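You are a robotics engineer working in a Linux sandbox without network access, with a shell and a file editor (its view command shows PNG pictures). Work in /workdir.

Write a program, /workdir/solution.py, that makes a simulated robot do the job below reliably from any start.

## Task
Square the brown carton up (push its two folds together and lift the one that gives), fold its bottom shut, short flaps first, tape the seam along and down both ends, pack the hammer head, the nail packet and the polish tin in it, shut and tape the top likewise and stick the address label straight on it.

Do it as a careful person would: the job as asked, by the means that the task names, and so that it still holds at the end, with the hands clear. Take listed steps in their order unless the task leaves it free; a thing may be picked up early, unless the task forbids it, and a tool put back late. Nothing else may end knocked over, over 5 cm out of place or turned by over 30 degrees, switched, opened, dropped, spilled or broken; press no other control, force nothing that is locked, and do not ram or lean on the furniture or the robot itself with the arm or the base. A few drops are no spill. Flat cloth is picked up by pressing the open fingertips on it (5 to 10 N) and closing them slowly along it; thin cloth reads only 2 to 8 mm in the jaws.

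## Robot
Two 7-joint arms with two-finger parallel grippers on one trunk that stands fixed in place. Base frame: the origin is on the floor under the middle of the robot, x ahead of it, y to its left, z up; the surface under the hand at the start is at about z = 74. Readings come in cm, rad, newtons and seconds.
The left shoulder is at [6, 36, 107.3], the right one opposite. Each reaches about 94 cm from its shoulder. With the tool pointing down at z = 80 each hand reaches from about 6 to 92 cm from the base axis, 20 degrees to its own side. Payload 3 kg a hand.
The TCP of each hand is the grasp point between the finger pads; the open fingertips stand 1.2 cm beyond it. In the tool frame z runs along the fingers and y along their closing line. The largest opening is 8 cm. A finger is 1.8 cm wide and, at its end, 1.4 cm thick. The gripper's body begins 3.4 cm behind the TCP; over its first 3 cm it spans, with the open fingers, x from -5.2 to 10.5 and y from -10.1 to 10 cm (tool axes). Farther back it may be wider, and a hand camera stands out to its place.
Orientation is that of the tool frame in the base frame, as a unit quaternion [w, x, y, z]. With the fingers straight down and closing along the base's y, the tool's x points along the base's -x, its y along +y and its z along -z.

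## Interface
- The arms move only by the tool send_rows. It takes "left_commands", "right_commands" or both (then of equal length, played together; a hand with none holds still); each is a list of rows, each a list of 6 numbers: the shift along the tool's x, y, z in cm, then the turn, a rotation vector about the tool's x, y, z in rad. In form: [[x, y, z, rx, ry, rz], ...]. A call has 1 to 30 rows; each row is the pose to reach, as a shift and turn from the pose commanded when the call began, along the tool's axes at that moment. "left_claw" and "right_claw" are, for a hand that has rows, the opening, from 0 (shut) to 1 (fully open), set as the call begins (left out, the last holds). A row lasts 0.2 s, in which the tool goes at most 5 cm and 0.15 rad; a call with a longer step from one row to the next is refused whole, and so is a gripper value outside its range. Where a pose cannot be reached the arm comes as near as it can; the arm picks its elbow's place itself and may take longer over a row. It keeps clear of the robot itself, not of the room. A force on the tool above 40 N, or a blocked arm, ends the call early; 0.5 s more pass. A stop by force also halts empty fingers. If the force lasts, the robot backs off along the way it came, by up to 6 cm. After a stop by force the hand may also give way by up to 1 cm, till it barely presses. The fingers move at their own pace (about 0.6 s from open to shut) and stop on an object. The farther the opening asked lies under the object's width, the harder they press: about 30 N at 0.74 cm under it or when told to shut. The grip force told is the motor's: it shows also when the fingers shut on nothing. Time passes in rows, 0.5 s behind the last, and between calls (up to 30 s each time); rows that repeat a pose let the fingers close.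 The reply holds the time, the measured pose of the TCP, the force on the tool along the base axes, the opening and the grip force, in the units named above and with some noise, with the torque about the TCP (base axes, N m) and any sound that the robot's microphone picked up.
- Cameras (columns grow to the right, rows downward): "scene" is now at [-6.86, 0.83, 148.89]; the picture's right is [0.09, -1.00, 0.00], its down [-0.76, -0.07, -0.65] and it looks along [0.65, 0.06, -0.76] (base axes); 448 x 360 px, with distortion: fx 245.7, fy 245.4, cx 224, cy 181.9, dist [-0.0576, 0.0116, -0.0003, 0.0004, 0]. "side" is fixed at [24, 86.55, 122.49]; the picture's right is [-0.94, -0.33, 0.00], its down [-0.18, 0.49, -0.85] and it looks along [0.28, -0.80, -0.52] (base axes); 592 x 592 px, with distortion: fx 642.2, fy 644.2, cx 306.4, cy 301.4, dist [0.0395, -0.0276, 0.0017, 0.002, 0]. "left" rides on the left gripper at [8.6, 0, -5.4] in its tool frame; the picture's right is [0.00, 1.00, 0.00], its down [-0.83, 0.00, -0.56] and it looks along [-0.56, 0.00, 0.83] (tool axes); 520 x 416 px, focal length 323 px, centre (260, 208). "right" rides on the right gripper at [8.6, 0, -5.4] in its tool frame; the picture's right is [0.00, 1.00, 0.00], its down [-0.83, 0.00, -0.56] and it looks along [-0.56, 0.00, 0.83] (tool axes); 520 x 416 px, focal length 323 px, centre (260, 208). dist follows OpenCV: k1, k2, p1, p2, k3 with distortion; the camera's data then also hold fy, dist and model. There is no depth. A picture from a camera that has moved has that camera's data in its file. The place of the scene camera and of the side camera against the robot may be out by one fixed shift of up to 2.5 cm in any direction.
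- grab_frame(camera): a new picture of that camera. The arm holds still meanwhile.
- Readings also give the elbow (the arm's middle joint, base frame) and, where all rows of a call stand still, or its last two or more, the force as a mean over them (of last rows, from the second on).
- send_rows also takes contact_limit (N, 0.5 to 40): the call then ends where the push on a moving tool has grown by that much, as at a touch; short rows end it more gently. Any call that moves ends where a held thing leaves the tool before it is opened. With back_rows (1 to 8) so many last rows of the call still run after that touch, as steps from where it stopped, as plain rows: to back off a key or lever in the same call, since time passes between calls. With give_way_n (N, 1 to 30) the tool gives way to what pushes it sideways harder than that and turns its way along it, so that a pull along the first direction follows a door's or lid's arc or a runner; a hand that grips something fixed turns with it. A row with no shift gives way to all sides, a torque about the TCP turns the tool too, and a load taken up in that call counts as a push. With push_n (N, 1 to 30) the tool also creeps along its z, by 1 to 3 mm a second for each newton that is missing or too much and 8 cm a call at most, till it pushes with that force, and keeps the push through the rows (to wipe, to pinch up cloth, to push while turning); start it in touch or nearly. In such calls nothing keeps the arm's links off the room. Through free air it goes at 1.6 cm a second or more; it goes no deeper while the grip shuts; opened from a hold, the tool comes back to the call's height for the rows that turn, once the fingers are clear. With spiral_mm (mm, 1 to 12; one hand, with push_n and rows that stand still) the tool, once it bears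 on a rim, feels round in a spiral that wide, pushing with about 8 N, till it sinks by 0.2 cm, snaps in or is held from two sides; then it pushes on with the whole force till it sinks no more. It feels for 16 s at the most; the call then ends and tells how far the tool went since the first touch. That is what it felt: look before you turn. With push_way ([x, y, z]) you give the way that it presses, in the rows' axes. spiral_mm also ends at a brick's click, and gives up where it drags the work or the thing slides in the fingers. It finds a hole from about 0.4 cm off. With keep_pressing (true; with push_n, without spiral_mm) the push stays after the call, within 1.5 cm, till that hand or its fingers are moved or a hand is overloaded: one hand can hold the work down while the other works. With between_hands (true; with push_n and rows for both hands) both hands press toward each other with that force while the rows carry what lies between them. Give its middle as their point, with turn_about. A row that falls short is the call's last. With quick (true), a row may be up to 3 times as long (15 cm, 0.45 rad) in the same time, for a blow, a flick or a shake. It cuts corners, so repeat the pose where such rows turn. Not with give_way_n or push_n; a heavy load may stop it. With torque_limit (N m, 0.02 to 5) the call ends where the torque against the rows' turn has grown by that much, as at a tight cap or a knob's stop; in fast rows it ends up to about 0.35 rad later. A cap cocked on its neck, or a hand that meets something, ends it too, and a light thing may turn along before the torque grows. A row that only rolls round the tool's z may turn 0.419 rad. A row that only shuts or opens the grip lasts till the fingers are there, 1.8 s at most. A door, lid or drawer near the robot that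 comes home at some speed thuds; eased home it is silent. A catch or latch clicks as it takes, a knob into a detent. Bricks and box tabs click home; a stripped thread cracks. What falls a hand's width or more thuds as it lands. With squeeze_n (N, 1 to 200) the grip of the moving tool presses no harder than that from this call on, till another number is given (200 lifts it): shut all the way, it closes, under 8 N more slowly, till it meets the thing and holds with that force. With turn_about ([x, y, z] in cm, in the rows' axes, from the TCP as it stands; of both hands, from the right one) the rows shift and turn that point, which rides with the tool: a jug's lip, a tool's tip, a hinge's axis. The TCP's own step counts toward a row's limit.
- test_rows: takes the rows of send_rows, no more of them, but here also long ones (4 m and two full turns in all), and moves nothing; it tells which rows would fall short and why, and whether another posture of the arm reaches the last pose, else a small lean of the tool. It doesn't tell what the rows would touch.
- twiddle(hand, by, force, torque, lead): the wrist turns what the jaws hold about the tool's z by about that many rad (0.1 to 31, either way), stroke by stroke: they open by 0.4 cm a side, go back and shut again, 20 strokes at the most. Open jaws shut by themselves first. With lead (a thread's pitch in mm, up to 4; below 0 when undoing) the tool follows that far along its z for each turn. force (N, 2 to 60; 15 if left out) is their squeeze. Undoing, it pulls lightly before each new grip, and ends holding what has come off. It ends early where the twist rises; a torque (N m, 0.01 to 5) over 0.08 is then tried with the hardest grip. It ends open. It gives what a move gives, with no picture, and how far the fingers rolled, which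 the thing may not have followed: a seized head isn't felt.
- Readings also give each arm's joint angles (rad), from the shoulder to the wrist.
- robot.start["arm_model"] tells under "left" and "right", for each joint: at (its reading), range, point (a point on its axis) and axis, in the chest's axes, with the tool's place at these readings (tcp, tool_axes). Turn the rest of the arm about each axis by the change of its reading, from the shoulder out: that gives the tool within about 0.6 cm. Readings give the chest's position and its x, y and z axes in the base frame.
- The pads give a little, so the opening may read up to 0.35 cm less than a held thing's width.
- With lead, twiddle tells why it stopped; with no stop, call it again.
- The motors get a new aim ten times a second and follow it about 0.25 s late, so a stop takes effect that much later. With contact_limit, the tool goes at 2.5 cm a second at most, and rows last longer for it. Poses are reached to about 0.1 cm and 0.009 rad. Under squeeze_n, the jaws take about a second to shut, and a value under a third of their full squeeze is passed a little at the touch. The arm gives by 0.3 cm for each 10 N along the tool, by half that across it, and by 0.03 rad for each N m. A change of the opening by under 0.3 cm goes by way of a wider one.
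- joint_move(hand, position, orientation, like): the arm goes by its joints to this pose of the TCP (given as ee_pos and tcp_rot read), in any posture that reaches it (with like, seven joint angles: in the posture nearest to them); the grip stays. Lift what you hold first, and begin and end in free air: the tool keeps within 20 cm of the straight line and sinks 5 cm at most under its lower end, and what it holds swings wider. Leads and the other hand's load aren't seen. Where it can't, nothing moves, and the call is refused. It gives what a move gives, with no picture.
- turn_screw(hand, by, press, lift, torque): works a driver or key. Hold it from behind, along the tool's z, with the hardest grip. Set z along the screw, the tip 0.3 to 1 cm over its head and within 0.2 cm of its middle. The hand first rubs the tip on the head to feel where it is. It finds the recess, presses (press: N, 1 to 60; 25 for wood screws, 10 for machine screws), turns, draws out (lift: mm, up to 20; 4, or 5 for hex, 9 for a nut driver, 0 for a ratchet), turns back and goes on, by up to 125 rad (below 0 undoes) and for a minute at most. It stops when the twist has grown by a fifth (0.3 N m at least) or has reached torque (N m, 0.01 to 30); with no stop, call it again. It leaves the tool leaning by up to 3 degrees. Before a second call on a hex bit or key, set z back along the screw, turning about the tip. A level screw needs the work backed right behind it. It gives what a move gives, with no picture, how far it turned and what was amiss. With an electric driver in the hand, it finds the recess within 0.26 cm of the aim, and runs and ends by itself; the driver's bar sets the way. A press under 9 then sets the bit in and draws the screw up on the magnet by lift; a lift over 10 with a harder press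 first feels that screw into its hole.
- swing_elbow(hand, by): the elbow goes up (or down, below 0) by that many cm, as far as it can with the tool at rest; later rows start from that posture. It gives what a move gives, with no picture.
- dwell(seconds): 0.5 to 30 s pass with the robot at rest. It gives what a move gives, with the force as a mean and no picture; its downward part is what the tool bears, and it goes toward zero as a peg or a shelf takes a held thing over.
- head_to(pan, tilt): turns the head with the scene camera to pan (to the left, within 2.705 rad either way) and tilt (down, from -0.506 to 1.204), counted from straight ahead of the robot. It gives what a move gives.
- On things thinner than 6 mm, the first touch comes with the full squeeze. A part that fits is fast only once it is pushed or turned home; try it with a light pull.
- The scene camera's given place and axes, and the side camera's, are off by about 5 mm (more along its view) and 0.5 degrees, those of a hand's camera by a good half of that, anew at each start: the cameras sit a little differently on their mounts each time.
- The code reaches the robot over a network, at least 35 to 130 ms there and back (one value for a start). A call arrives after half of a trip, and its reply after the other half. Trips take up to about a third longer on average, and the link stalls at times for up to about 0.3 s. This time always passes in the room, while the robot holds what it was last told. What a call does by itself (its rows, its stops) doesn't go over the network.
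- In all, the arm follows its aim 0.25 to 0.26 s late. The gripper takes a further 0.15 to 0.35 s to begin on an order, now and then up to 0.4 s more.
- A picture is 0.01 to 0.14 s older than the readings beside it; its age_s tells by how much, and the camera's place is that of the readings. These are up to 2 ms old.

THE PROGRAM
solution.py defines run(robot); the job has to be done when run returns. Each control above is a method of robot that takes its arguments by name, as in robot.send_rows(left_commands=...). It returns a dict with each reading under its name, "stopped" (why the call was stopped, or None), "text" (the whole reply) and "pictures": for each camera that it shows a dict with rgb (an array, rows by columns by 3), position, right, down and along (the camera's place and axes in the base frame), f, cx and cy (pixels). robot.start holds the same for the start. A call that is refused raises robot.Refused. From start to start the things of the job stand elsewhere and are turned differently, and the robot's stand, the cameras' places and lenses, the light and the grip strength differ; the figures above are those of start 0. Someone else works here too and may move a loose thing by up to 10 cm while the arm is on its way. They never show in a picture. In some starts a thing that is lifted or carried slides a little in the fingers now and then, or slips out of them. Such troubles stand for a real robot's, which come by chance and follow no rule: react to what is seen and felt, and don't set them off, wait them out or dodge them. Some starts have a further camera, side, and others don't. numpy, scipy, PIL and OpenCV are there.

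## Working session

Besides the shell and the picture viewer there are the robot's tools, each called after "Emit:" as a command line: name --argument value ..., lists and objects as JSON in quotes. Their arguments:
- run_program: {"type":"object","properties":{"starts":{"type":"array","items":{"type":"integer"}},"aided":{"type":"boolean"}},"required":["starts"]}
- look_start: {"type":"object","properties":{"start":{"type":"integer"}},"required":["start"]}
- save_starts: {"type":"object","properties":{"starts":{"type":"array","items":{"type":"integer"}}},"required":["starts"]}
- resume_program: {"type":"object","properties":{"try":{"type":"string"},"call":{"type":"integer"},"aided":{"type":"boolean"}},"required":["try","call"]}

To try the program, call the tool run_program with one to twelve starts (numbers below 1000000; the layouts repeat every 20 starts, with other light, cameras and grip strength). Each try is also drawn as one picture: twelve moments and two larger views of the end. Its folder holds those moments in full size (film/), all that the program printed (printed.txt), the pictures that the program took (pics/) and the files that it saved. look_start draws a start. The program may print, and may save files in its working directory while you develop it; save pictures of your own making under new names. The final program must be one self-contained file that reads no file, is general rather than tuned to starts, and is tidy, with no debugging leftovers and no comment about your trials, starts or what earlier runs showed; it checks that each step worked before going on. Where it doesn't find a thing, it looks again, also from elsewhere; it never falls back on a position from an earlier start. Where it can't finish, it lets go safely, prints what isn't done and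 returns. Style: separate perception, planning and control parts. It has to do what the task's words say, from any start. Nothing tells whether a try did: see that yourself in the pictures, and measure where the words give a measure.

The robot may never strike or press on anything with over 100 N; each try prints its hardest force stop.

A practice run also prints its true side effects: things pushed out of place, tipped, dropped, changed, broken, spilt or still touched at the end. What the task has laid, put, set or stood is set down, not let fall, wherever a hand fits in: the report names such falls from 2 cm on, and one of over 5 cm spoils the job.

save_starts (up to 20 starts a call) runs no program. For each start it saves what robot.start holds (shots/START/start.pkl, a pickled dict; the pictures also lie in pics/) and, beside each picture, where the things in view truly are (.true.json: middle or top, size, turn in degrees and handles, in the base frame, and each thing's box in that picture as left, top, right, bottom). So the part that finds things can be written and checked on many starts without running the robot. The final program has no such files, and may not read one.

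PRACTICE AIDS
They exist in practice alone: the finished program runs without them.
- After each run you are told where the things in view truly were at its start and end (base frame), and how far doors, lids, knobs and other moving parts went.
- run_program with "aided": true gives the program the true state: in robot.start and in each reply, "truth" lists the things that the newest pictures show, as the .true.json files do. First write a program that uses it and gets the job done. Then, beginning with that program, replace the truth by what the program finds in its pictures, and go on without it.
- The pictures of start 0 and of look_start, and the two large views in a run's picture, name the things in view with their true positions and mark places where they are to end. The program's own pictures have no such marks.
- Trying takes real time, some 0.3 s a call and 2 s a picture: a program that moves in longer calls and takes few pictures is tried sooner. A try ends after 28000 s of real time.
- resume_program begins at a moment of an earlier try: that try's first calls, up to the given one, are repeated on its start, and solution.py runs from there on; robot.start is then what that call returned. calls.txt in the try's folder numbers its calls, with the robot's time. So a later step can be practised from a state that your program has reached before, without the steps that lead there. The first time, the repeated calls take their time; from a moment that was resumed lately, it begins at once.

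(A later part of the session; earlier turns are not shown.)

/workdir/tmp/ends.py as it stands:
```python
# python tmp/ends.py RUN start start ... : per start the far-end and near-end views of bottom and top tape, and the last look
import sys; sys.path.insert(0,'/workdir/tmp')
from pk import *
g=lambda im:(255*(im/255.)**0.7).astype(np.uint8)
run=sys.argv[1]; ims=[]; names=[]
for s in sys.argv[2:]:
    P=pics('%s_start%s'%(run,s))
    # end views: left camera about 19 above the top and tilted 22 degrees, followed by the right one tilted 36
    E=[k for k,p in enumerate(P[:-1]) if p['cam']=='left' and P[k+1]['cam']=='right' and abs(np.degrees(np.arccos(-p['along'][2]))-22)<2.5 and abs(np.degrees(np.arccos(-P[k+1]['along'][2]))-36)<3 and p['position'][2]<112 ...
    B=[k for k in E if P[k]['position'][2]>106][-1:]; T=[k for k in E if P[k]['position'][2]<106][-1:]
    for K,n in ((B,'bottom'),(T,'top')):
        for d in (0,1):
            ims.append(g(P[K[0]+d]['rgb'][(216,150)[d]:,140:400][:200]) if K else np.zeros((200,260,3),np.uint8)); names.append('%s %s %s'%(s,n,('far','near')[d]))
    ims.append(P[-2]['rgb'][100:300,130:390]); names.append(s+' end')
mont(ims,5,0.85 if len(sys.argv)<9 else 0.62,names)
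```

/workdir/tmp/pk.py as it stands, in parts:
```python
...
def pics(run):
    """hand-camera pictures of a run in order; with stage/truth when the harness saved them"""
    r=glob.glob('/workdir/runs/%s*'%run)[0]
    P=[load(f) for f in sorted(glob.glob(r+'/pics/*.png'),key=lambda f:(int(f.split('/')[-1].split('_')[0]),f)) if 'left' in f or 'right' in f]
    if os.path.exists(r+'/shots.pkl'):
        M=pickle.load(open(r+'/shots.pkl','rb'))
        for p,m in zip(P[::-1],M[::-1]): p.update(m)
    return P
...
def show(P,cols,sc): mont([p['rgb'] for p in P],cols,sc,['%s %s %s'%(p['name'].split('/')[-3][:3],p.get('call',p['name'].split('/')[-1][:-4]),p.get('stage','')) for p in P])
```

```bash
cd /workdir && python tmp/ends.py 093 271 273 274 275 276 277 279 285 298 280 281 282
```

```text
(no output)
```

View /workdir/tmp/m.png

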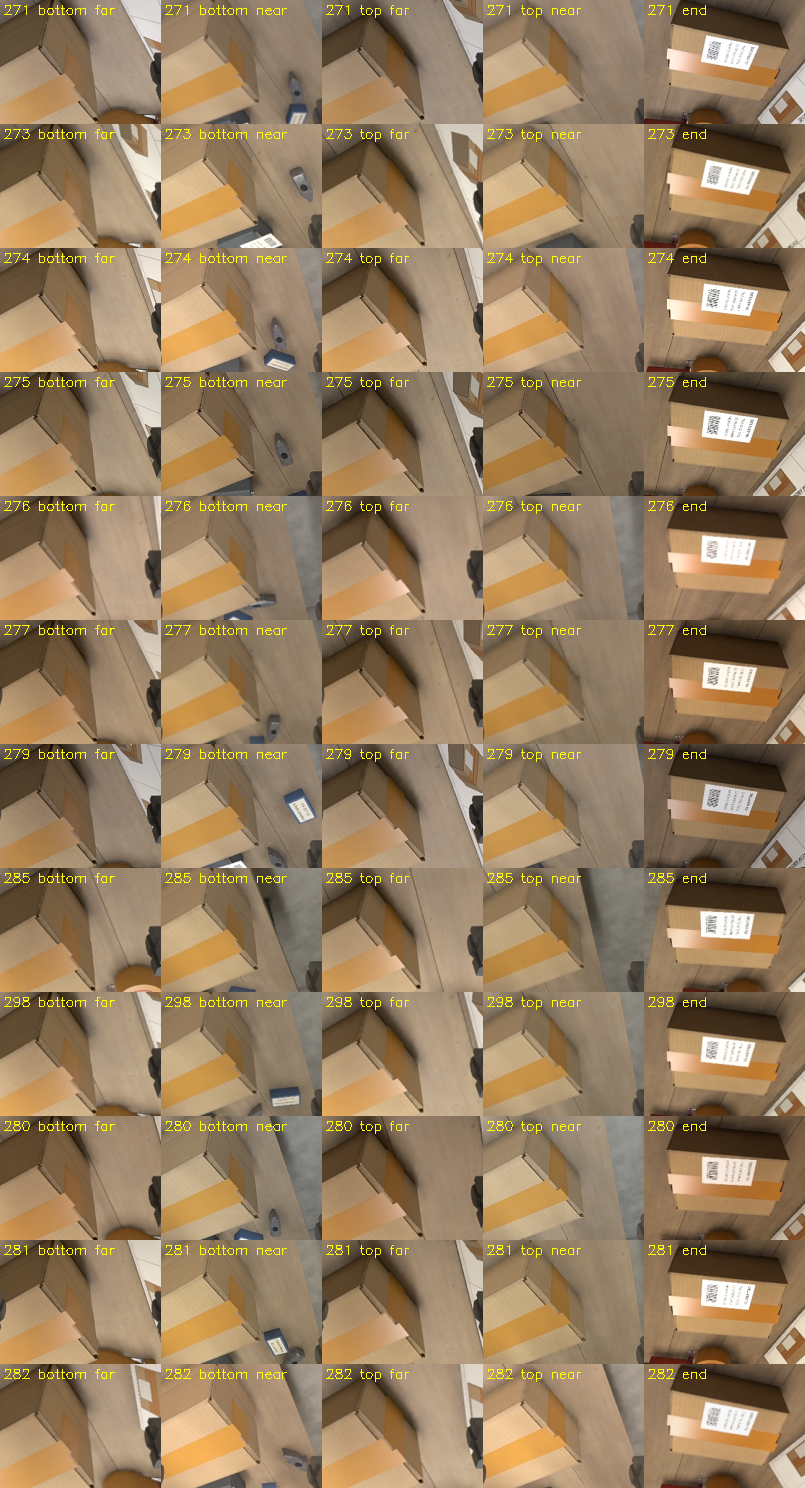

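Emit:
run_program --starts '[283,284,286,287,288,289,290,292]'

```text
start 283: the program ran to its end; ended at 1011 s after 368 calls; force stops 0; side effects: none; picture: runs/094_start283/film.png
truly, at the start (base frame, cm): brown carton middle [53.9, 8.7, 74.2], turned -58.0 degrees; hammer head middle [56.1, 37.5, 75.5], turned 76.0 degrees; brown carton inside top [50.5, 6.6, 81.3], turned -58.0 degrees; nail packet middle [43.3, 29.8, 75.4], turned -48.0 degrees; polish tin middle [42.1, -49.7, 75.6], turned -179.0 degrees; address label middle [62.7, 34.2, 81.5], turned -90.0 degrees; label feeder middle [66.5, 34.3, 77.7], turned -90.0 degrees; red tape gun middle [57.4, -26.6, 76.9], turned 10.0 degrees; brown carton right bottom flap middle [56.3, -9.8, 74.4], turned to -0.0 degrees (shut 90.0, open 0.0); brown carton back wall middle [61.3, -3.2, 75.1], turned to 178.0 degrees (shut 90.0, open 0.0); brown carton left top flap middle [58.8, 15.3, 74.8], turned to 0.0 degrees (shut 90.0, open 0.0); brown carton back bottom flap middle [54.3, -7.5, 75.1], turned to 0.0 degrees (shut 90.0, open 0.0); brown carton right top flap middle [69.4, -1.7, 74.4], turned to -0.0 degrees (shut 90.0, open 0.0); leaflet middle [85.9, 2.8, 87.3], turned -87.0 degrees; brown carton back top flap middle [68.2, 1.1, 75.1], turned to 0.0 degrees (shut 90.0, open 0.0); brown carton front top flap middle [60.8, 13.0, 74.2], turned to 0.0 degrees (shut 90.0, open 0.0)
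truly, at the end (base frame, cm): brown carton middle [51.3, 6.1, 78.7], turned -165.0 degrees; hammer head middle [51.4, 16.1, 76.2], turned -165.0 degrees; brown carton inside top [49.5, 13.0, 74.8], turned -165.0 degrees; nail packet middle [52.2, 12.1, 76.1], turned 16.0 degrees; polish tin middle [45.3, 11.4, 76.3], turned 40.0 degrees; address label middle [47.8, 16.3, 83.5], turned -75.0 degrees; brown carton back top flap middle [48.0, 16.4, 83.3], turned to 90.3 degrees (shut 90.0, open 0.0); brown carton front top flap middle [50.4, 9.6, 83.3], turned to 90.2 degrees (shut 90.0, open 0.0); brown carton right top flap middle [42.8, 11.4, 82.9], turned to 90.0 degrees (shut 90.0, open 0.0); brown carton left top flap middle [55.6, 14.6, 82.9], turned to 90.0 degrees (shut 90.0, open 0.0); brown carton back wall middle [47.0, 19.8, 78.7], turned to 92.5 degrees (shut 90.0, open 0.0); brown carton left wall middle [59.0, 15.6, 78.7], turned to 87.5 degrees (shut 90.0, open 0.0); brown carton right wall middle [39.4, 10.3, 78.7], turned to 87.5 degrees (shut 90.0, open 0.0); brown carton back bottom flap middle [48.0, 16.4, 74.2], turned to 90.0 degrees (shut 90.0, open 0.0); brown carton front bottom flap middle [50.4, 9.6, 74.2], turned to 90.0 degrees (shut 90.0, open 0.0); brown carton right bottom flap middle [42.8, 11.4, 74.5], turned to 89.7 degrees (shut 90.0, open 0.0)
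truly, parts that move: brown carton right bottom flap turns from 90 (shut) to 0 (open) degrees: -0 at the start, -0 to 156.6 on the way, 89.7 at the end; brown carton back wall turns from 90 (shut) to 0 (open) degrees: 178 at the start, 45 to 178 on the way, 92.5 at the end; brown carton left top flap turns from 90 (shut) to 0 (open) degrees: 0 at the start, 0 to 136.1 on the way, 90 at the end; brown carton back bottom flap turns from 90 (shut) to 0 (open) degrees: 0 at the start, -0.1 to 90.5 on the way, 90 at the end; brown carton right top flap turns from 90 (shut) to 0 (open) degrees: -0 at the start, -0 to 133.7 on the way, 90 at the end; brown carton back top flap turns from 90 (shut) to 0 (open) degrees: 0 at the start, -159.9 to 90.3 on the way, 90.3 at the end; brown carton front top flap turns from 90 (shut) to 0 (open) degrees: 0 at the start, -154.9 to 90.6 on the way, 90.2 at the end; brown carton left wall turns from 90 (shut) to 0 (open) degrees: 2 at the start, 2 to 135 on the way, 87.5 at the end

start 284: the program ran to its end; ended at 998 s after 354 calls; force stops 0; side effects: none; picture: runs/094_start284/film.png
truly, at the start (base frame, cm): brown carton middle [41.3, 15.0, 74.2], turned -60.0 degrees; hammer head middle [46.4, 55.5, 75.5], turned 118.0 degrees; brown carton inside top [37.9, 13.0, 81.3], turned -60.0 degrees; nail packet middle [44.0, 38.1, 75.4], turned -124.0 degrees; polish tin middle [59.6, -31.9, 75.6], turned 51.0 degrees; address label middle [57.1, 40.0, 81.5], turned -106.0 degrees; label feeder middle [60.7, 38.9, 77.7], turned -106.0 degrees; brown carton left top flap middle [46.5, 21.4, 74.8], turned to 0.0 degrees (shut 90.0, open 0.0); red tape gun middle [52.4, -16.6, 76.9], turned 10.0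 degrees; brown carton front top flap middle [48.4, 19.0, 74.2], turned to 0.0 degrees (shut 90.0, open 0.0); brown carton back top flap middle [55.3, 6.8, 75.1], turned to 0.0 degrees (shut 90.0, open 0.0); brown carton left wall middle [39.8, 17.6, 74.8], turned to 2.0 degrees (shut 90.0, open 0.0); brown carton back wall middle [48.2, 2.8, 75.1], turned to 178.0 degrees (shut 90.0, open 0.0); brown carton back bottom flap middle [41.1, -1.2, 75.1], turned to 0.0 degrees (shut 90.0, open 0.0); brown carton left bottom flap middle [33.1, 13.8, 74.8], turned to 0.0 degrees (shut 90.0, open 0.0); leaflet middle [85.1, 11.6, 87.3], turned -95.0 degrees
truly, at the end (base frame, cm): brown carton middle [56.4, 3.1, 78.7], turned -167.0 degrees; hammer head middle [56.1, 13.0, 76.1], turned 14.0 degrees; brown carton inside top [54.8, 10.0, 74.8], turned -167.0 degrees; nail packet middle [57.3, 9.0, 76.1], turned -164.0 degrees; polish tin middle [50.5, 8.3, 76.3], turned -148.0 degrees; address label middle [53.0, 13.5, 83.5], turned -75.0 degrees; brown carton back top flap middle [53.4, 13.4, 83.3], turned to 90.3 degrees (shut 90.0, open 0.0); brown carton front top flap middle [55.6, 6.5, 83.3], turned to 90.2 degrees (shut 90.0, open 0.0); brown carton right top flap middle [48.0, 8.6, 82.9], turned to 90.0 degrees (shut 90.0, open 0.0); brown carton left top flap middle [61.0, 11.4, 82.9], turned to 90.0 degrees (shut 90.0, open 0.0); brown carton back wall middle [52.5, 16.9, 78.7], turned to 92.6 degrees (shut 90.0, open 0.0); red tape gun middle [52.6, -16.8, 76.9], turned 10.0 degrees; brown carton right wall middle [44.6, 7.6, 78.7], turned to 87.4 degrees (shut 90.0, open 0.0); brown carton left wall middle [64.4, 12.3, 78.7], turned to 87.4 degrees (shut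 90.0, open 0.0); label feeder middle [60.7, 38.9, 77.7], turned -106.0 degrees; brown carton back bottom flap middle [53.4, 13.4, 74.2], turned to 90.0 degrees (shut 90.0, open 0.0)
truly, parts that move: brown carton left top flap turns from 90 (shut) to 0 (open) degrees: 0 at the start, 0 to 136.2 on the way, 90 at the end; brown carton front top flap turns from 90 (shut) to 0 (open) degrees: 0 at the start, -151.7 to 90.5 on the way, 90.2 at the end; brown carton back top flap turns from 90 (shut) to 0 (open) degrees: 0 at the start, -156.4 to 90.3 on the way, 90.3 at the end; brown carton left wall turns from 90 (shut) to 0 (open) degrees: 2 at the start, 2 to 135 on the way, 87.4 at the end; brown carton back wall turns from 90 (shut) to 0 (open) degrees: 178 at the start, 45 to 178 on the way, 92.6 at the end; brown carton back bottom flap turns from 90 (shut) to 0 (open) degrees: 0 at the start, -0.2 to 90.5 on the way, 90 at the end; brown carton left bottom flap turns from 90 (shut) to 0 (open) degrees: 0 at the start, 0 to 160.7 on the way, 89.7 at the end; brown carton front bottom flap turns from 90 (shut) to 0 (open) degrees: 0 at the start, 0 to 90.5 on the way, 90 at the end

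start 286: the program ran to its end; ended at 1023 s after 376 calls; force stops 0; side effects: none; picture: runs/094_start286/film.png
truly, at the start (base frame, cm): brown carton middle [36.9, 21.8, 74.2], turned -63.0 degrees; hammer head middle [42.8, 55.1, 75.5], turned 115.0 degrees; brown carton inside top [33.4, 20.0, 81.3], turned -63.0 degrees; nail packet middle [44.6, 40.7, 75.4], turned -75.0 degrees; polish tin middle [34.3, -32.4, 75.6], turned 46.0 degrees; address label middle [53.7, 49.3, 81.5], turned -79.0 degrees; brown carton back wall middle [43.3, 9.3, 75.1], turned to 178.0 degrees (shut 90.0, open 0.0); brown carton back top flap middle [50.5, 13.1, 75.1], turned to 0.0 degrees (shut 90.0, open 0.0); brown carton back bottom flap middle [36.1, 5.6, 75.1], turned to 0.0 degrees (shut 90.0, open 0.0); red tape gun middle [47.4, -11.6, 76.9], turned 10.0 degrees; label feeder middle [57.4, 50.0, 77.7], turned -79.0 degrees; brown carton front top flap middle [44.1, 25.5, 74.2], turned to 0.0 degrees (shut 90.0, open 0.0); brown carton left wall middle [35.5, 24.5, 74.8], turned to 2.0 degrees (shut 90.0, open 0.0); brown carton left top flap middle [42.4, 28.0, 74.8], turned to 0.0 degrees (shut 90.0, open 0.0); brown carton front bottom flap middle [29.7, 18.1, 74.2], turned to 0.0 degrees (shut 90.0, open 0.0); brown carton left bottom flap middle [28.6, 20.9, 74.8], turned to 0.0 degrees (shut 90.0, open 0.0)
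truly, at the end (base frame, cm): brown carton middle [51.7, 9.4, 78.7], turned -162.0 degrees; hammer head middle [51.1, 19.2, 76.2], turned -163.0 degrees; brown carton inside top [49.5, 16.2, 74.8], turned -162.0 degrees; nail packet middle [52.4, 15.4, 76.1], turned 17.0 degrees; address label middle [47.9, 19.7, 83.5], turned -72.0 degrees; brown carton back top flap middle [47.8, 19.4, 83.3], turned to 90.3 degrees (shut 90.0, open 0.0); brown carton front top flap middle [50.6, 12.8, 83.3], turned to 90.2 degrees (shut 90.0, open 0.0); brown carton right top flap middle [42.8, 14.2, 82.9], turned to 90.0 degrees (shut 90.0, open 0.0); brown carton back wall middle [46.7, 22.8, 78.7], turned to 92.7 degrees (shut 90.0, open 0.0); brown carton left top flap middle [55.5, 18.0, 82.9], turned to 90.0 degrees (shut 90.0, open 0.0); red tape gun middle [47.3, -11.2, 76.9], turned 10.0 degrees; brown carton right wall middle [39.5, 13.0, 78.7], turned to 87.3 degrees (shut 90.0, open 0.0); brown carton left wall middle [58.9, 19.2, 78.7], turned to 87.3 degrees (shut 90.0, open 0.0); brown carton back bottom flap middle [47.8, 19.4, 74.2], turned to 90.0 degrees (shut 90.0, open 0.0); brown carton front bottom flap middle [50.6, 12.8, 74.2], turned to 90.0 degrees (shut 90.0, open 0.0); brown carton left bottom flap middle [55.5, 18.0, 74.5], turned to 89.6 degrees (shut 90.0, open 0.0)
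truly, parts that move: brown carton back wall turns from 90 (shut) to 0 (open) degrees: 178 at the start, 45 to 178 on the way, 92.7 at the end; brown carton back top flap turns from 90 (shut) to 0 (open) degrees: 0 at the start, -157.5 to 90.3 on the way, 90.3 at the end; brown carton back bottom flap turns from 90 (shut) to 0 (open) degrees: 0 at the start, -0.3 to 90.5 on the way, 90 at the end; brown carton front top flap turns from 90 (shut) to 0 (open) degrees: 0 at the start, -154.9 to 90.6 on the way, 90.2 at the end; brown carton left wall turns from 90 (shut) to 0 (open) degrees: 2 at the start, 2 to 135 on the way, 87.3 at the end; brown carton left top flap turns from 90 (shut) to 0 (open) degrees: 0 at the start, 0 to 136.2 on the way, 90 at the end; brown carton front bottom flap turns from 90 (shut) to 0 (open) degrees: 0 at the start, 0 to 90.5 on the way, 90 at the end; brown carton left bottom flap turns from 90 (shut) to 0 (open) degrees: 0 at the start, 0 to 157.5 on the way, 89.6 at the end

start 287: the program ran to its end; ended at 1101 s after 409 calls; force stops 0; side effects: none; picture: runs/094_start287/film.png
truly, at the start (base frame, cm): brown carton middle [44.4, 1.1, 74.2], turned -115.0 degrees; hammer head middle [45.6, 39.5, 75.5], turned 4.0 degrees; brown carton inside top [40.8, 2.8, 81.3], turned -115.0 degrees; nail packet middle [41.5, 25.5, 75.4], turned -142.0 degrees; polish tin middle [39.0, -41.7, 75.6], turned 47.0 degrees; address label middle [57.1, 26.5, 81.5], turned -110.0 degrees; label feeder middle [60.7, 25.2, 77.7], turned -110.0 degrees; red tape gun middle [52.4, -26.6, 76.9], turned 10.0 degrees; brown carton back top flap middle [45.8, -15.0, 75.1], turned to 0.0 degrees (shut 90.0, open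 0.0); brown carton front top flap middle [51.8, -2.4, 74.2], turned to 0.0 degrees (shut 90.0, open 0.0); brown carton left top flap middle [52.7, 0.5, 74.8], turned to 0.0 degrees (shut 90.0, open 0.0); brown carton back wall middle [38.5, -11.6, 75.1], turned to 178.0 degrees (shut 90.0, open 0.0); brown carton left bottom flap middle [38.7, 7.1, 74.8], turned to 0.0 degrees (shut 90.0, open 0.0); brown carton left wall middle [45.7, 3.8, 74.8], turned to 2.0 degrees (shut 90.0, open 0.0); brown carton front bottom flap middle [37.0, 4.6, 74.2], turned to 0.0 degrees (shut 90.0, open 0.0); brown carton back bottom flap middle [31.1, -8.1, 75.1], turned to 0.0 degrees (shut 90.0, open 0.0)
truly, at the end (base frame, cm): brown carton middle [53.9, 3.6, 78.7], turned -149.0 degrees; hammer head middle [51.6, 13.8, 76.2], turned -151.0 degrees; brown carton inside top [50.1, 9.7, 74.8], turned -149.0 degrees; nail packet middle [53.9, 10.2, 76.1], turned 30.0 degrees; polish tin middle [47.4, 7.3, 76.3], turned -135.0 degrees; address label middle [57.0, 26.7, 81.5], turned -111.0 degrees; brown carton front top flap middle [53.6, 4.0, 86.8], turned to 8.9 degrees (shut 90.0, open 0.0); brown carton back top flap middle [44.4, 18.8, 83.1], turned to -93.2 degrees (shut 90.0, open 0.0); brown carton left top flap middle [55.8, 13.1, 83.4], turned to 82.1 degrees (shut 90.0, open 0.0); brown carton back wall middle [46.3, 15.8, 78.7], turned to 90.5 degrees (shut 90.0, open 0.0); brown carton right top flap middle [44.4, 6.2, 83.5], turned to 80.5 degrees (shut 90.0, open 0.0); brown carton left wall middle [58.8, 15.0, 78.7], turned to 89.5 degrees (shut 90.0, open 0.0); brown carton back bottom flap middle [48.1, 12.7, 74.2], turned to 90.0 degrees (shut 90.0, open 0.0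); brown carton left bottom flap middle [55.7, 13.1, 74.5], turned to 89.6 degrees (shut 90.0, open 0.0); brown carton right wall middle [41.4, 4.4, 78.7], turned to 89.5 degrees (shut 90.0, open 0.0); brown carton front bottom flap middle [52.0, 6.6, 74.2], turned to 90.0 degrees (shut 90.0, open 0.0)
truly, parts that move: brown carton back top flap turns from 90 (shut) to 0 (open) degrees: 0 at the start, -154.6 to 1.5 on the way, -93.2 at the end; brown carton front top flap turns from 90 (shut) to 0 (open) degrees: 0 at the start, -156.6 to 90.6 on the way, 8.9 at the end; brown carton left top flap turns from 90 (shut) to 0 (open) degrees: 0 at the start, 0 to 136 on the way, 82.1 at the end; brown carton back wall turns from 90 (shut) to 0 (open) degrees: 178 at the start, 45 to 178 on the way, 90.5 at the end; brown carton left bottom flap turns from 90 (shut) to 0 (open) degrees: 0 at the start, 0 to 154.5 on the way, 89.6 at the end; brown carton left wall turns from 90 (shut) to 0 (open) degrees: 2 at the start, 2 to 135 on the way, 89.5 at the end; brown carton front bottom flap turns from 90 (shut) to 0 (open) degrees: 0 at the start, 0 to 90.4 on the way, 90 at the end; brown carton back bottom flap turns from 90 (shut) to 0 (open) degrees: 0 at the start, -0.4 to 90.5 on the way, 90 at the end
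Trying to shut and tape the top: the tape does not run along the seam and down both ends.
Trying to shut and tape the top: the long flaps do not lie flat.
Trying to shut and tape the top: the long flaps do not lie flat.
Trying to shut and tape the top: the long flaps catch on the short ones.
Trying to shut and tape the top: the long flaps catch on the short ones.
Trying to shut and tape the top: the long flaps catch on the short ones.
Not done: shut and tape the top; stick the label on.

start 288: the program ran to its end; ended at 1086 s after 412 calls; force stops 0; side effects: none; picture: runs/094_start288/film.png
truly, at the start (base frame, cm): hammer head middle [52.2, 46.8, 75.5], turned -155.0 degrees; brown carton inside top [65.3, 13.6, 81.3], turned -178.0 degrees; nail packet middle [47.7, 34.7, 75.4], turned 12.0 degrees; polish tin middle [62.5, -35.2, 75.6], turned -135.0 degrees; address label middle [64.7, 42.7, 81.5], turned -59.0 degrees; brown carton back top flap middle [51.8, 0.9, 75.1], turned to 0.0 degrees (shut 90.0, open 0.0); brown carton right top flap middle [48.8, 1.2, 74.4], turned to -0.0 degrees (shut 90.0, open 0.0); brown carton back wall middle [51.5, 9.1, 75.1], turned to 178.0 degrees (shut 90.0, open 0.0); brown carton right wall middle [48.4, 8.9, 74.4], turned to 2.0 degrees (shut 90.0, open 0.0); label feeder middle [67.9, 44.7, 77.7], turned -59.0 degrees; red tape gun middle [62.4, -16.6, 76.9], turned 10.0 degrees; brown carton front top flap middle [65.8, 1.5, 74.2], turned to 0.0 degrees (shut 90.0, open 0.0); brown carton back bottom flap middle [51.2, 17.2, 75.1], turned to 0.0 degrees (shut 90.0, open 0.0); brown carton right bottom flap middle [48.2, 16.7, 74.4], turned to -0.0 degrees (shut 90.0, open 0.0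); brown carton left top flap middle [68.8, 2.0, 74.8], turned to 0.0 degrees (shut 90.0, open 0.0); brown carton left wall middle [68.5, 9.7, 74.8], turned to 2.0 degrees (shut 90.0, open 0.0)
truly, at the end (base frame, cm): brown carton middle [56.3, 7.0, 78.7], turned -168.0 degrees; hammer head middle [56.0, 16.9, 76.1], turned 12.0 degrees; brown carton inside top [54.9, 14.0, 74.8], turned -168.0 degrees; nail packet middle [57.4, 12.7, 76.0], turned 14.0 degrees; polish tin middle [50.5, 12.2, 76.3], turned 56.0 degrees; address label middle [53.7, 17.6, 83.5], turned -77.0 degrees; brown carton back top flap middle [53.5, 17.4, 83.3], turned to 90.3 degrees (shut 90.0, open 0.0); brown carton front top flap middle [55.6, 10.5, 83.3], turned to 90.1 degrees (shut 90.0, open 0.0); brown carton right top flap middle [48.1, 12.7, 82.9], turned to 90.0 degrees (shut 90.0, open 0.0); brown carton left top flap middle [61.1, 15.1, 82.9], turned to 90.0 degrees (shut 90.0, open 0.0); brown carton back wall middle [52.8, 20.9, 78.7], turned to 92.7 degrees (shut 90.0, open 0.0); brown carton right wall middle [44.6, 11.9, 78.7], turned to 87.3 degrees (shut 90.0, open 0.0); brown carton left wall middle [64.5, 16.0, 78.7], turned to 87.3 degrees (shut 90.0, open 0.0); red tape gun middle [65.0, -16.4, 76.9], turned 9.0 degrees; brown carton back bottom flap middle [53.5, 17.4, 74.2], turned to 90.0 degrees (shut 90.0, open 0.0); brown carton front bottom flap middle [55.6, 10.5, 74.2], turned to 90.0 degrees (shut 90.0, open 0.0)
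truly, parts that move: brown carton back top flap turns from 90 (shut) to 0 (open) degrees: 0 at the start, -154.6 to 90.3 on the way, 90.3 at the end; brown carton right top flap turns from 90 (shut) to 0 (open) degrees: -0 at the start, -0.1 to 133.7 on the way, 90 at the end; brown carton back wall turns from 90 (shut) to 0 (open) degrees: 178 at the start, 45 to 178 on the way, 92.7 at the end; brown carton right wall turns from 90 (shut) to 0 (open) degrees: 2 at the start, 2 to 135 on the way, 87.3 at the end; brown carton front top flap turns from 90 (shut) to 0 (open) degrees: 0 at the start, -155.2 to 90.6 on the way, 90.1 at the end; brown carton back bottom flap turns from 90 (shut) to 0 (open) degrees: 0 at the start, 0 to 90.5 on the way, 90 at the end; brown carton right bottom flap turns from 90 (shut) to 0 (open) degrees: -0 at the start, -0 to 157.6 on the way, 89.7 at the end; brown carton left top flap turns from 90 (shut) to 0 (open) degrees: 0 at the start, 0 to 136.5 on the way, 90 at the end
Trying to pack the hammer head: the fingers met something beside the hammer head.

start 289: the program ran to its end; ended at 1001 s after 379 calls; force stops 0; side effects: none; picture: runs/094_start289/film.png
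truly, at the start (base frame, cm): brown carton middle [51.0, 19.0, 74.2], turned -90.0 degrees; hammer head middle [37.1, 41.7, 75.5], turned -105.0 degrees; brown carton inside top [47.0, 19.0, 81.3], turned -90.0 degrees; nail packet middle [50.7, 42.7, 75.4], turned 149.0 degrees; polish tin middle [36.3, -18.7, 75.6], turned 102.0 degrees; address label middle [61.3, 43.0, 81.5], turned -90.0 degrees; brown carton back top flap middle [59.1, 5.0, 75.1], turned to 0.0 degrees (shut 90.0, open 0.0); brown carton back wall middle [51.0, 5.0, 75.1], turned to 178.0 degrees (shut 90.0, open 0.0); red tape gun middle [57.4, -16.6, 76.9], turned 10.0 degrees; leaflet middle [85.9, 12.0, 87.3], turned -90.0 degrees; brown carton front top flap middle [59.1, 19.0, 74.2], turned to 0.0 degrees (shut 90.0, open 0.0); brown carton back bottom flap middle [42.9, 5.0, 75.1], turned to 0.0 degrees (shut 90.0, open 0.0); brown carton right bottom flap middle [43.3, 2.0, 74.4], turned to -0.0 degrees (shut 90.0, open 0.0); brown carton left top flap middle [58.7, 22.0, 74.8], turned to 0.0 degrees (shut 90.0, open 0.0); brown carton left wall middle [51.0, 22.0, 74.8], turned to 2.0 degrees (shut 90.0, open 0.0); brown carton front bottom flap middle [42.9, 19.0, 74.2], turned to 0.0 degrees (shut 90.0, open 0.0)
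truly, at the end (base frame, cm): brown carton middle [53.4, 7.7, 78.7], turned -166.0 degrees; hammer head middle [52.8, 17.6, 76.1], turned 15.0 degrees; brown carton inside top [51.7, 14.6, 74.8], turned -166.0 degrees; nail packet middle [54.3, 13.7, 76.1], turned -164.0 degrees; polish tin middle [47.6, 12.7, 76.3], turned -67.0 degrees; address label middle [49.9, 18.0, 83.5], turned -75.0 degrees; brown carton back top flap middle [50.2, 18.0, 83.3], turned to 90.3 degrees (shut 90.0, open 0.0); brown carton front top flap middle [52.6, 11.1, 83.3], turned to 90.2 degrees (shut 90.0, open 0.0); brown carton left top flap middle [57.8, 16.0, 82.9], turned to 90.0 degrees (shut 90.0, open 0.0); brown carton right top flap middle [44.9, 13.1, 82.9], turned to 90.0 degrees (shut 90.0, open 0.0); brown carton back wall middle [49.3, 21.4, 78.7], turned to 92.5 degrees (shut 90.0, open 0.0); brown carton left wall middle [61.3, 17.1, 78.7], turned to 87.5 degrees (shut 90.0, open 0.0); red tape gun middle [57.4, -16.4, 76.9], turned 10.0 degrees; brown carton right wall middle [41.5, 12.1, 78.7], turned to 87.5 degrees (shut 90.0, open 0.0); brown carton back bottom flap middle [50.2, 18.0, 74.2], turned to 90.0 degrees (shut 90.0, open 0.0); brown carton front bottom flap middle [52.6, 11.1, 74.2], turned to 90.0 degrees (shut 90.0, open 0.0)
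truly, parts that move: brown carton back top flap turns from 90 (shut) to 0 (open) degrees: 0 at the start, -156.8 to 90.3 on the way, 90.3 at the end; brown carton back wall turns from 90 (shut) to 0 (open) degrees: 178 at the start, 45 to 178 on the way, 92.5 at the end; brown carton front top flap turns from 90 (shut) to 0 (open) degrees: 0 at the start, -153.9 to 90.6 on the way, 90.2 at the end; brown carton back bottom flap turns from 90 (shut) to 0 (open) degrees: 0 at the start, -0.1 to 90.5 on the way, 90 at the end; brown carton right bottom flap turns from 90 (shut) to 0 (open) degrees: -0 at the start, -0 to 154.4 on the way, 89.7 at the end; brown carton left top flap turns from 90 (shut) to 0 (open) degrees: 0 at the start, 0 to 136.6 on the way, 90 at the end; brown carton left wall turns from 90 (shut) to 0 (open) degrees: 2 at the start, 2 to 135 on the way, 87.5 at the end; brown carton front bottom flap turns from 90 (shut) to 0 (open) degrees: 0 at the start, 0 to 90.5 on the way, 90 at the end
Trying to square the carton up: the fingers do not meet the hammer head.

start 290: the program ran to its end; ended at 983 s after 361 calls; force stops 0; side effects: none; picture: runs/094_start290/film.png
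truly, at the start (base frame, cm): brown carton middle [61.7, 11.2, 74.2], turned -67.0 degrees; hammer head middle [55.9, 28.3, 75.5], turned -169.0 degrees; brown carton inside top [58.0, 9.7, 81.3], turned -67.0 degrees; nail packet middle [64.5, 40.1, 75.4], turned 154.0 degrees; polish tin middle [60.2, -40.2, 75.6], turned -24.0 degrees; address label middle [80.0, 39.1, 81.5], turned -85.0 degrees; brown carton back bottom flap middle [59.6, -4.8, 75.1], turned to 0.0 degrees (shut 90.0, open 0.0); brown carton back wall middle [67.1, -1.7, 75.1], turned to 178.0 degrees (shut 90.0, open 0.0); red tape gun middle [72.4, -21.6, 76.9], turned 10.0 degrees; brown carton back top flap middle [74.6, 1.4, 75.1], turned to 0.0 degrees (shut 90.0, open 0.0); brown carton front bottom flap middle [54.2, 8.1, 74.2], turned to 0.0 degrees (shut 90.0, open 0.0); brown carton left bottom flap middle [53.4, 11.0, 74.8], turned to 0.0 degrees (shut 90.0, open 0.0); brown carton left wall middle [60.5, 14.0, 74.8], turned to 2.0 degrees (shut 90.0, open 0.0); brown carton front top flap middle [69.2, 14.4, 74.2], turned to 0.0 degrees (shut 90.0, open 0.0); brown carton left top flap middle [67.7, 17.0, 74.8], turned to 0.0 degrees (shut 90.0, open 0.0); label feeder middle [83.8, 39.4, 77.7], turned -85.0 degrees
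truly, at the end (base frame, cm): brown carton middle [61.4, 4.3, 78.7], turned -174.0 degrees; hammer head middle [63.1, 14.1, 76.2], turned -174.0 degrees; brown carton inside top [60.6, 11.4, 74.8], turned -174.0 degrees; nail packet middle [63.7, 10.0, 76.1], turned -174.0 degrees; polish tin middle [56.6, 10.6, 76.3], turned 156.0 degrees; address label middle [59.6, 15.1, 83.5], turned -85.0 degrees; brown carton back top flap middle [59.6, 15.0, 83.3], turned to 90.3 degrees (shut 90.0, open 0.0); brown carton front top flap middle [61.0, 7.8, 83.3], turned to 90.2 degrees (shut 90.0, open 0.0); brown carton right top flap middle [53.7, 10.8, 82.9], turned to 90.0 degrees (shut 90.0, open 0.0); brown carton left top flap middle [66.9, 12.0, 82.9], turned to 90.0 degrees (shut 90.0, open 0.0); brown carton back wall middle [59.2, 18.5, 78.7], turned to 92.6 degrees (shut 90.0, open 0.0); brown carton right wall middle [50.2, 10.3, 78.7], turned to 87.4 degrees (shut 90.0, open 0.0); brown carton left wall middle [70.4, 12.5, 78.7], turned to 87.4 degrees (shut 90.0, open 0.0); red tape gun middle [72.7, -21.5, 76.9], turned 10.0 degrees; brown carton back bottom flap middle [59.6, 15.0, 74.2], turned to 90.0 degrees (shut 90.0, open 0.0); brown carton front bottom flap middle [61.0, 7.8, 74.2], turned to 90.0 degrees (shut 90.0, open 0.0)
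truly, parts that move: brown carton back bottom flap turns from 90 (shut) to 0 (open) degrees: 0 at the start, -0.2 to 90.5 on the way, 90 at the end; brown carton back wall turns from 90 (shut) to 0 (open) degrees: 178 at the start, 45 to 178 on the way, 92.6 at the end; brown carton back top flap turns from 90 (shut) to 0 (open) degrees: 0 at the start, -157.3 to 90.3 on the way, 90.3 at the end; brown carton front bottom flap turns from 90 (shut) to 0 (open) degrees: 0 at the start, 0 to 90.5 on the way, 90 at the end; brown carton left bottom flap turns from 90 (shut) to 0 (open) degrees: 0 at the start, 0 to 156.3 on the way, 89.6 at the end; brown carton left wall turns from 90 (shut) to 0 (open) degrees: 2 at the start, 2 to 135 on the way, 87.4 at the end; brown carton front top flap turns from 90 (shut) to 0 (open) degrees: 0 at the start, -158.1 to 90.6 on the way, 90.2 at the end; brown carton left top flap turns from 90 (shut) to 0 (open) degrees: 0 at the start, 0 to 136.1 on the way, 90 at the end

start 292: the program ran to its end; ended at 1062 s after 369 calls; force stops 0; side effects: none; picture: runs/094_start292/film.png
truly, at the start (base frame, cm): brown carton middle [38.1, 10.9, 74.2], turned -68.0 degrees; hammer head middle [29.8, 37.6, 75.5], turned -22.0 degrees; brown carton inside top [34.5, 9.4, 81.3], turned -68.0 degrees; nail packet middle [40.5, 38.9, 75.4], turned -82.0 degrees; polish tin middle [42.2, -39.0, 75.6], turned -160.0 degrees; address label middle [47.5, 32.0, 81.5], turned -87.0 degrees; leaflet middle [75.1, -0.9, 87.3], turned -90.0 degrees; label feeder middle [51.3, 32.2, 77.7], turned -87.0 degrees; brown carton back top flap middle [50.9, 1.0, 75.1], turned to 0.0 degrees (shut 90.0, open 0.0);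 brown carton back wall middle [43.4, -2.1, 75.1], turned to 178.0 degrees (shut 90.0, open 0.0); brown carton front top flap middle [45.7, 13.9, 74.2], turned to 0.0 degrees (shut 90.0, open 0.0); brown carton left top flap middle [44.2, 16.6, 74.8], turned to 0.0 degrees (shut 90.0, open 0.0); red tape gun middle [47.4, -21.6, 76.9], turned 10.0 degrees; brown carton back bottom flap middle [35.8, -5.1, 75.1], turned to 0.0 degrees (shut 90.0, open 0.0); brown carton left wall middle [37.0, 13.7, 74.8], turned to 2.0 degrees (shut 90.0, open 0.0); brown carton front bottom flap middle [30.6, 7.9, 74.2], turned to 0.0 degrees (shut 90.0, open 0.0)
truly, at the end (base frame, cm): brown carton middle [46.3, 2.6, 78.7], turned -168.0 degrees; hammer head middle [47.0, 12.5, 76.2], turned -169.0 degrees; brown carton inside top [44.8, 9.6, 74.8], turned -168.0 degrees; nail packet middle [48.1, 8.5, 76.1], turned 12.0 degrees; polish tin middle [40.9, 8.4, 76.3], turned 58.0 degrees; address label middle [43.6, 13.2, 83.5], turned -77.0 degrees; brown carton back top flap middle [43.4, 13.0, 83.3], turned to 90.3 degrees (shut 90.0, open 0.0); brown carton front top flap middle [45.5, 6.1, 83.3], turned to 90.2 degrees (shut 90.0, open 0.0); brown carton right top flap middle [38.0, 8.3, 82.9], turned to 90.0 degrees (shut 90.0, open 0.0); brown carton left top flap middle [51.0, 10.8, 82.9], turned to 90.0 degrees (shut 90.0, open 0.0); brown carton back wall middle [42.7, 16.5, 78.7], turned to 92.6 degrees (shut 90.0, open 0.0); leaflet middle [75.1, -0.9, 87.3], turned -90.0 degrees; label feeder middle [51.3, 32.2, 77.7], turned -87.0 degrees; red tape gun middle [47.4, -21.2, 76.9], turned 10.0 degrees; brown carton right wall middle [34.5, 7.5, 78.7], turned to 87.4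 degrees (shut 90.0, open 0.0); brown carton left wall middle [54.4, 11.7, 78.7], turned to 87.4 degrees (shut 90.0, open 0.0)
truly, parts that move: brown carton back top flap turns from 90 (shut) to 0 (open) degrees: 0 at the start, -158.2 to 90.3 on the way, 90.3 at the end; brown carton back wall turns from 90 (shut) to 0 (open) degrees: 178 at the start, 45 to 178 on the way, 92.6 at the end; brown carton front top flap turns from 90 (shut) to 0 (open) degrees: 0 at the start, -154.4 to 90.6 on the way, 90.2 at the end; brown carton left top flap turns from 90 (shut) to 0 (open) degrees: 0 at the start, 0 to 136.1 on the way, 90 at the end; brown carton back bottom flap turns from 90 (shut) to 0 (open) degrees: 0 at the start, -0.2 to 90.5 on the way, 90 at the end; brown carton left wall turns from 90 (shut) to 0 (open) degrees: 2 at the start, 2 to 135 on the way, 87.4 at the end; brown carton front bottom flap turns from 90 (shut) to 0 (open) degrees: 0 at the start, 0 to 90.5 on the way, 90 at the end; brown carton left bottom flap turns from 90 (shut) to 0 (open) degrees: 0 at the start, 0 to 158.5 on the way, 89.6 at the end
```

```bash
cd /workdir; python - <<'E'
exec(open('/workdir/tmp/pk.py').read())
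P=pics('094_start287')
C=[int(l.split()[0]) for l in open('runs/094_start287/calls.txt') if 'grab_frame' in l]
for p,c in zip(P[::-1],C[::-1]): p['call']=c
print([(k,p.get('call'),p['cam'][0]) for k,p in enumerate(P)][44:])
R=pics('094_start286')
ins=[p for p in R if p['cam']=='left' and abs(np.degrees(np.arccos(-p['along'][2]))-20)<1.5 and p['position'][2]<112][-1:]
show(P[-23:-8]+ins,4,0.62)
E
sed -n 255,345p runs/094_start287/calls.txt | sed 's/ s send_rows//' | tr '\n' ';'
```

```text
[(44, 219, 'r'), (45, 221, 'l'), (46, 232, 'l'), (47, 236, 'l'), (48, 237, 'r'), (49, 239, 'r'), (50, 251, 'l'), (51, 254, 'l'), (52, 255, 'r'), (53, 266, 'l'), (54, 267, 'r'), (55, 298, 'r'), (56, 300, 'r'), (57, 342, 'r'), (58, 347, 'l'), (59, 348, 'r'), (60, 350, 'l'), (61, 351, 'r'), (62, 355, 'l'), (63, 356, 'r'), (64, 371, 'l'), (65, 372, 'r'), (66, 388, 'l'), (67, 389, 'r'), (68, 396, 'l'), (69, 397, 'r'), (70, 404, 'l'), (71, 405, 'r')]
255 674.8 s grab_frame;256 679.8;257 683.4;258 684.5;259 685.7;260 686.9;261 702.5 s dwell;262 705.2;263 707.1;264 709.7;265 710.5 s joint_move;266 710.6 s grab_frame;267 710.7 s grab_frame;268 717.2;269 719.0;270 725.7;271 726.8;272 731.4;273 736.9 s dwell;274 739.7;275 746.1;276 748.1;277 753.5;278 754.9;279 765.5 s dwell;280 767.0;281 768.6;282 775.2;283 779.8;284 785.4 s dwell;285 788.0;286 794.3;287 796.1;288 801.6;289 803.0;290 813.6 s dwell;291 817.2;292 820.7;293 824.1;294 825.7;295 827.1;296 829.6;297 830.7 s joint_move;298 830.8 s grab_frame;299 835.4;300 835.5 s grab_frame;301 837.3;302 839.9;303 842.1;304 845.0;305 845.8 s swing_elbow;306 852.4;307 853.8;308 856.5;309 858.3;310 860.5;311 862.0;312 864.2;313 865.8;314 868.0;315 871.6;316 873.3;317 875.1;318 877.1;319 879.3;320 884.8;321 886.4;322 892.8;323 899.4;324 900.8;325 907.4;326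 908.7;327 910.4;328 912.1;329 913.8;330 915.4;331 917.0;332 919.4;333 921.8;334 925.5;335 928.0;336 931.5;337 937.5;338 939.6;339 942.1;340 944.0;341 945.8;342 945.9 s grab_frame;343 947.0;344 952.8;345 954.5 s joint_move;
```

View /workdir/tmp/m.png

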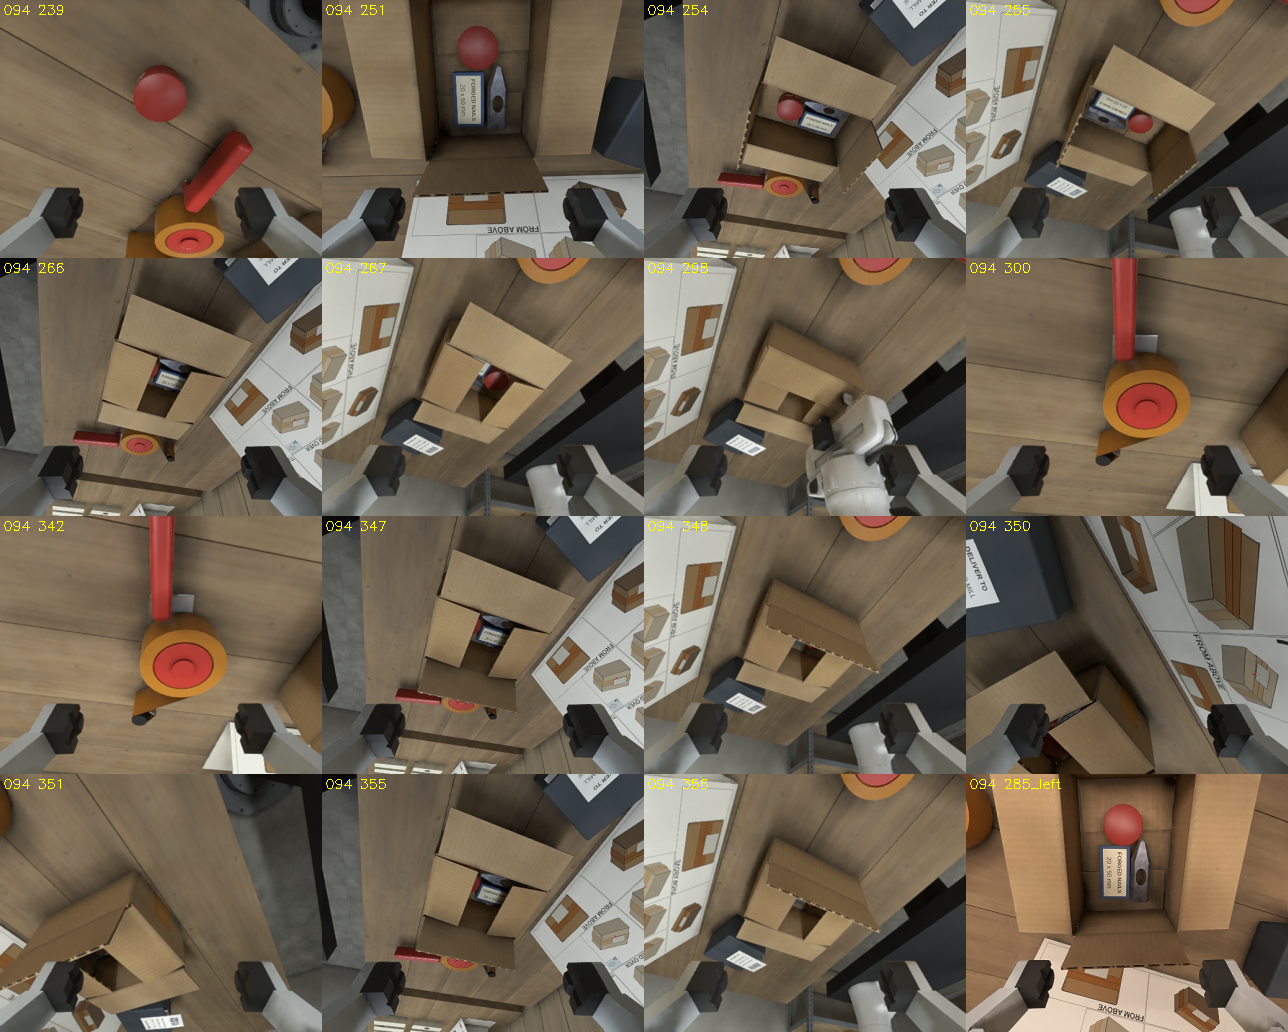

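```bash
cd /workdir && grep -n "SPREAD\|AJAR\|^OPEN\|LYING_STATES" src/b_models.py; sed -n '/^class Carton/,/^# ---\|^FLAT =\|^@dataclass/p' src/b_models.py | head -60; sed -n '/^def find_carton/,/^def [a-z_]*(.*):$/p' src/c_perception.py; sed -n '/^def flap_point/,/^def short_flap_poses/p;/^def raising_poses/,/^def holding/p' src/d_planning.py; grep -n "^def " src/d_planning.py | sed -n 8,32p | tr '\n' ' '
```

```text
156:OPEN, SPREAD, AJAR, SHUT = (0, 0, 0), (-95, -95, 0), (50, 50, 88), (90, 90, 90)
157:LYING_STATES = ((4,), (30,), (60,), (84,))
class Carton:
    """The opened carton: lying (no stance; bends = angle of its walls) or standing (bends = left, right, short flaps)."""
    frame: Frame
    bends: tuple
    stance: Stance = None

    @property
    def bulk(self):
        """Lying, the carton counts as one solid; standing, as its walls and the flaps on top of them."""
        if self.stance is None:
            run, rise = WIDTH * cos(self.bends[0]) / 2, WIDTH * sin(self.bends[0]) + 0.7
            return self.frame.place([np.vstack([box((-11.4, 11.4), (shift - 10.25, shift + 10.25), (z,))
                                                for shift, z in ((run, 0), (-run, rise))])])
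        boards = []
        for outward, apart, span, hinge, bend in (
                *[(side * EY, WIDTH, LENGTH, self.stance.long_hinge, bend) for side, bend in zip((1, -1), self.bends)],
                *[(side * EX, LENGTH, WIDTH - CARD, self.stance.short_hinge, self.bends[2]) for side in (1, -1)]):
            for angle, reach, extra in ((0, -hinge, CARD), (bend, FLAP, 0)):
                along, normal = flap_axes(outward, angle)
                corners = box((0, reach), (0, CARD), (-span / 2 - extra, span / 2 + extra))
                boards.append(corners @ np.array([along, normal, np.cross(EZ, outward)]) + outward * apart / 2 + EZ * hinge)
        return self.frame.place(boards)
def find_carton(views, guesses, known):
    """The opened carton in whichever of some states fits best, or None; in doubt, the first state."""
    def likelihood(fit):
        lid = 0 if fit[1].bends != SHUT else 1 if has_lid(views, fit[1]) else -1
        return fit[0] + 0.03 * (fit is fits[0]) + 0.2 * lid

    fits = [fit_carton(views, guess, known) for guess in guesses]
    merit, found = max(fits, key=likelihood)
    return found if merit > GOOD_CARTON else None


def coloured_area(views, colour, frame, half_length, half_width):
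def raising_poses(angle, reach):
    """The fingers wedge themselves under the spread flaps' edges and lean over as these rise."""
    tilt, upper_side = np.interp(angle, (-85, -40), (32, 55)), [(TIP_HALF, 0, TIP_REACH), (TIP_HALF, 0, TIP_REACH - 2)]
    return {hand: on_flap(long_hinge(UPRIGHT, side), side * EY, angle, reach, lean(-side * EY, tilt, True), upper_side)
            for hand, side in SIDE.items()}


def holding_pose(height):
51:def travel_way(hand, start, goal, height): 81:def fold_grip(gap, lift=0.0): 87:def opening_poses(angle, tilt, shift, left_lean, right_lean, lag, squeeze): 99:def reopening_keys(angle, middle): 106:def opening_way(keys): 116:def standing_grip(share, gap): 123:def overturning_grip(share, gap): 131:def held_at(frame, grip): 135:def flap_pinch(height): 142:def on_flap(hinge, outward, angle, reach, axes, corners, face=1): 153:def short_flap_poses(stance, angle, reach): 164:def long_hinge(stance, side, x=0.0): 168:def long_flap_poses(stance, angle, reach): 174:def splaying_poses(angle, reach): 180:def raising_poses(angle, reach): 187:def holding_pose(height): 196:def straddling_pose(stance, angle, reach): 201:def steadying_way(stance): 237:def roller_give(tilt): 242:def leg_end(stance): 247:def taping_keys(stance): 256:def cutting_key(wall, z, tilt): 267:def label_axes(pitch): 272:def label_scoop(): 279:def label_laying_pose(behind, above): 
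```

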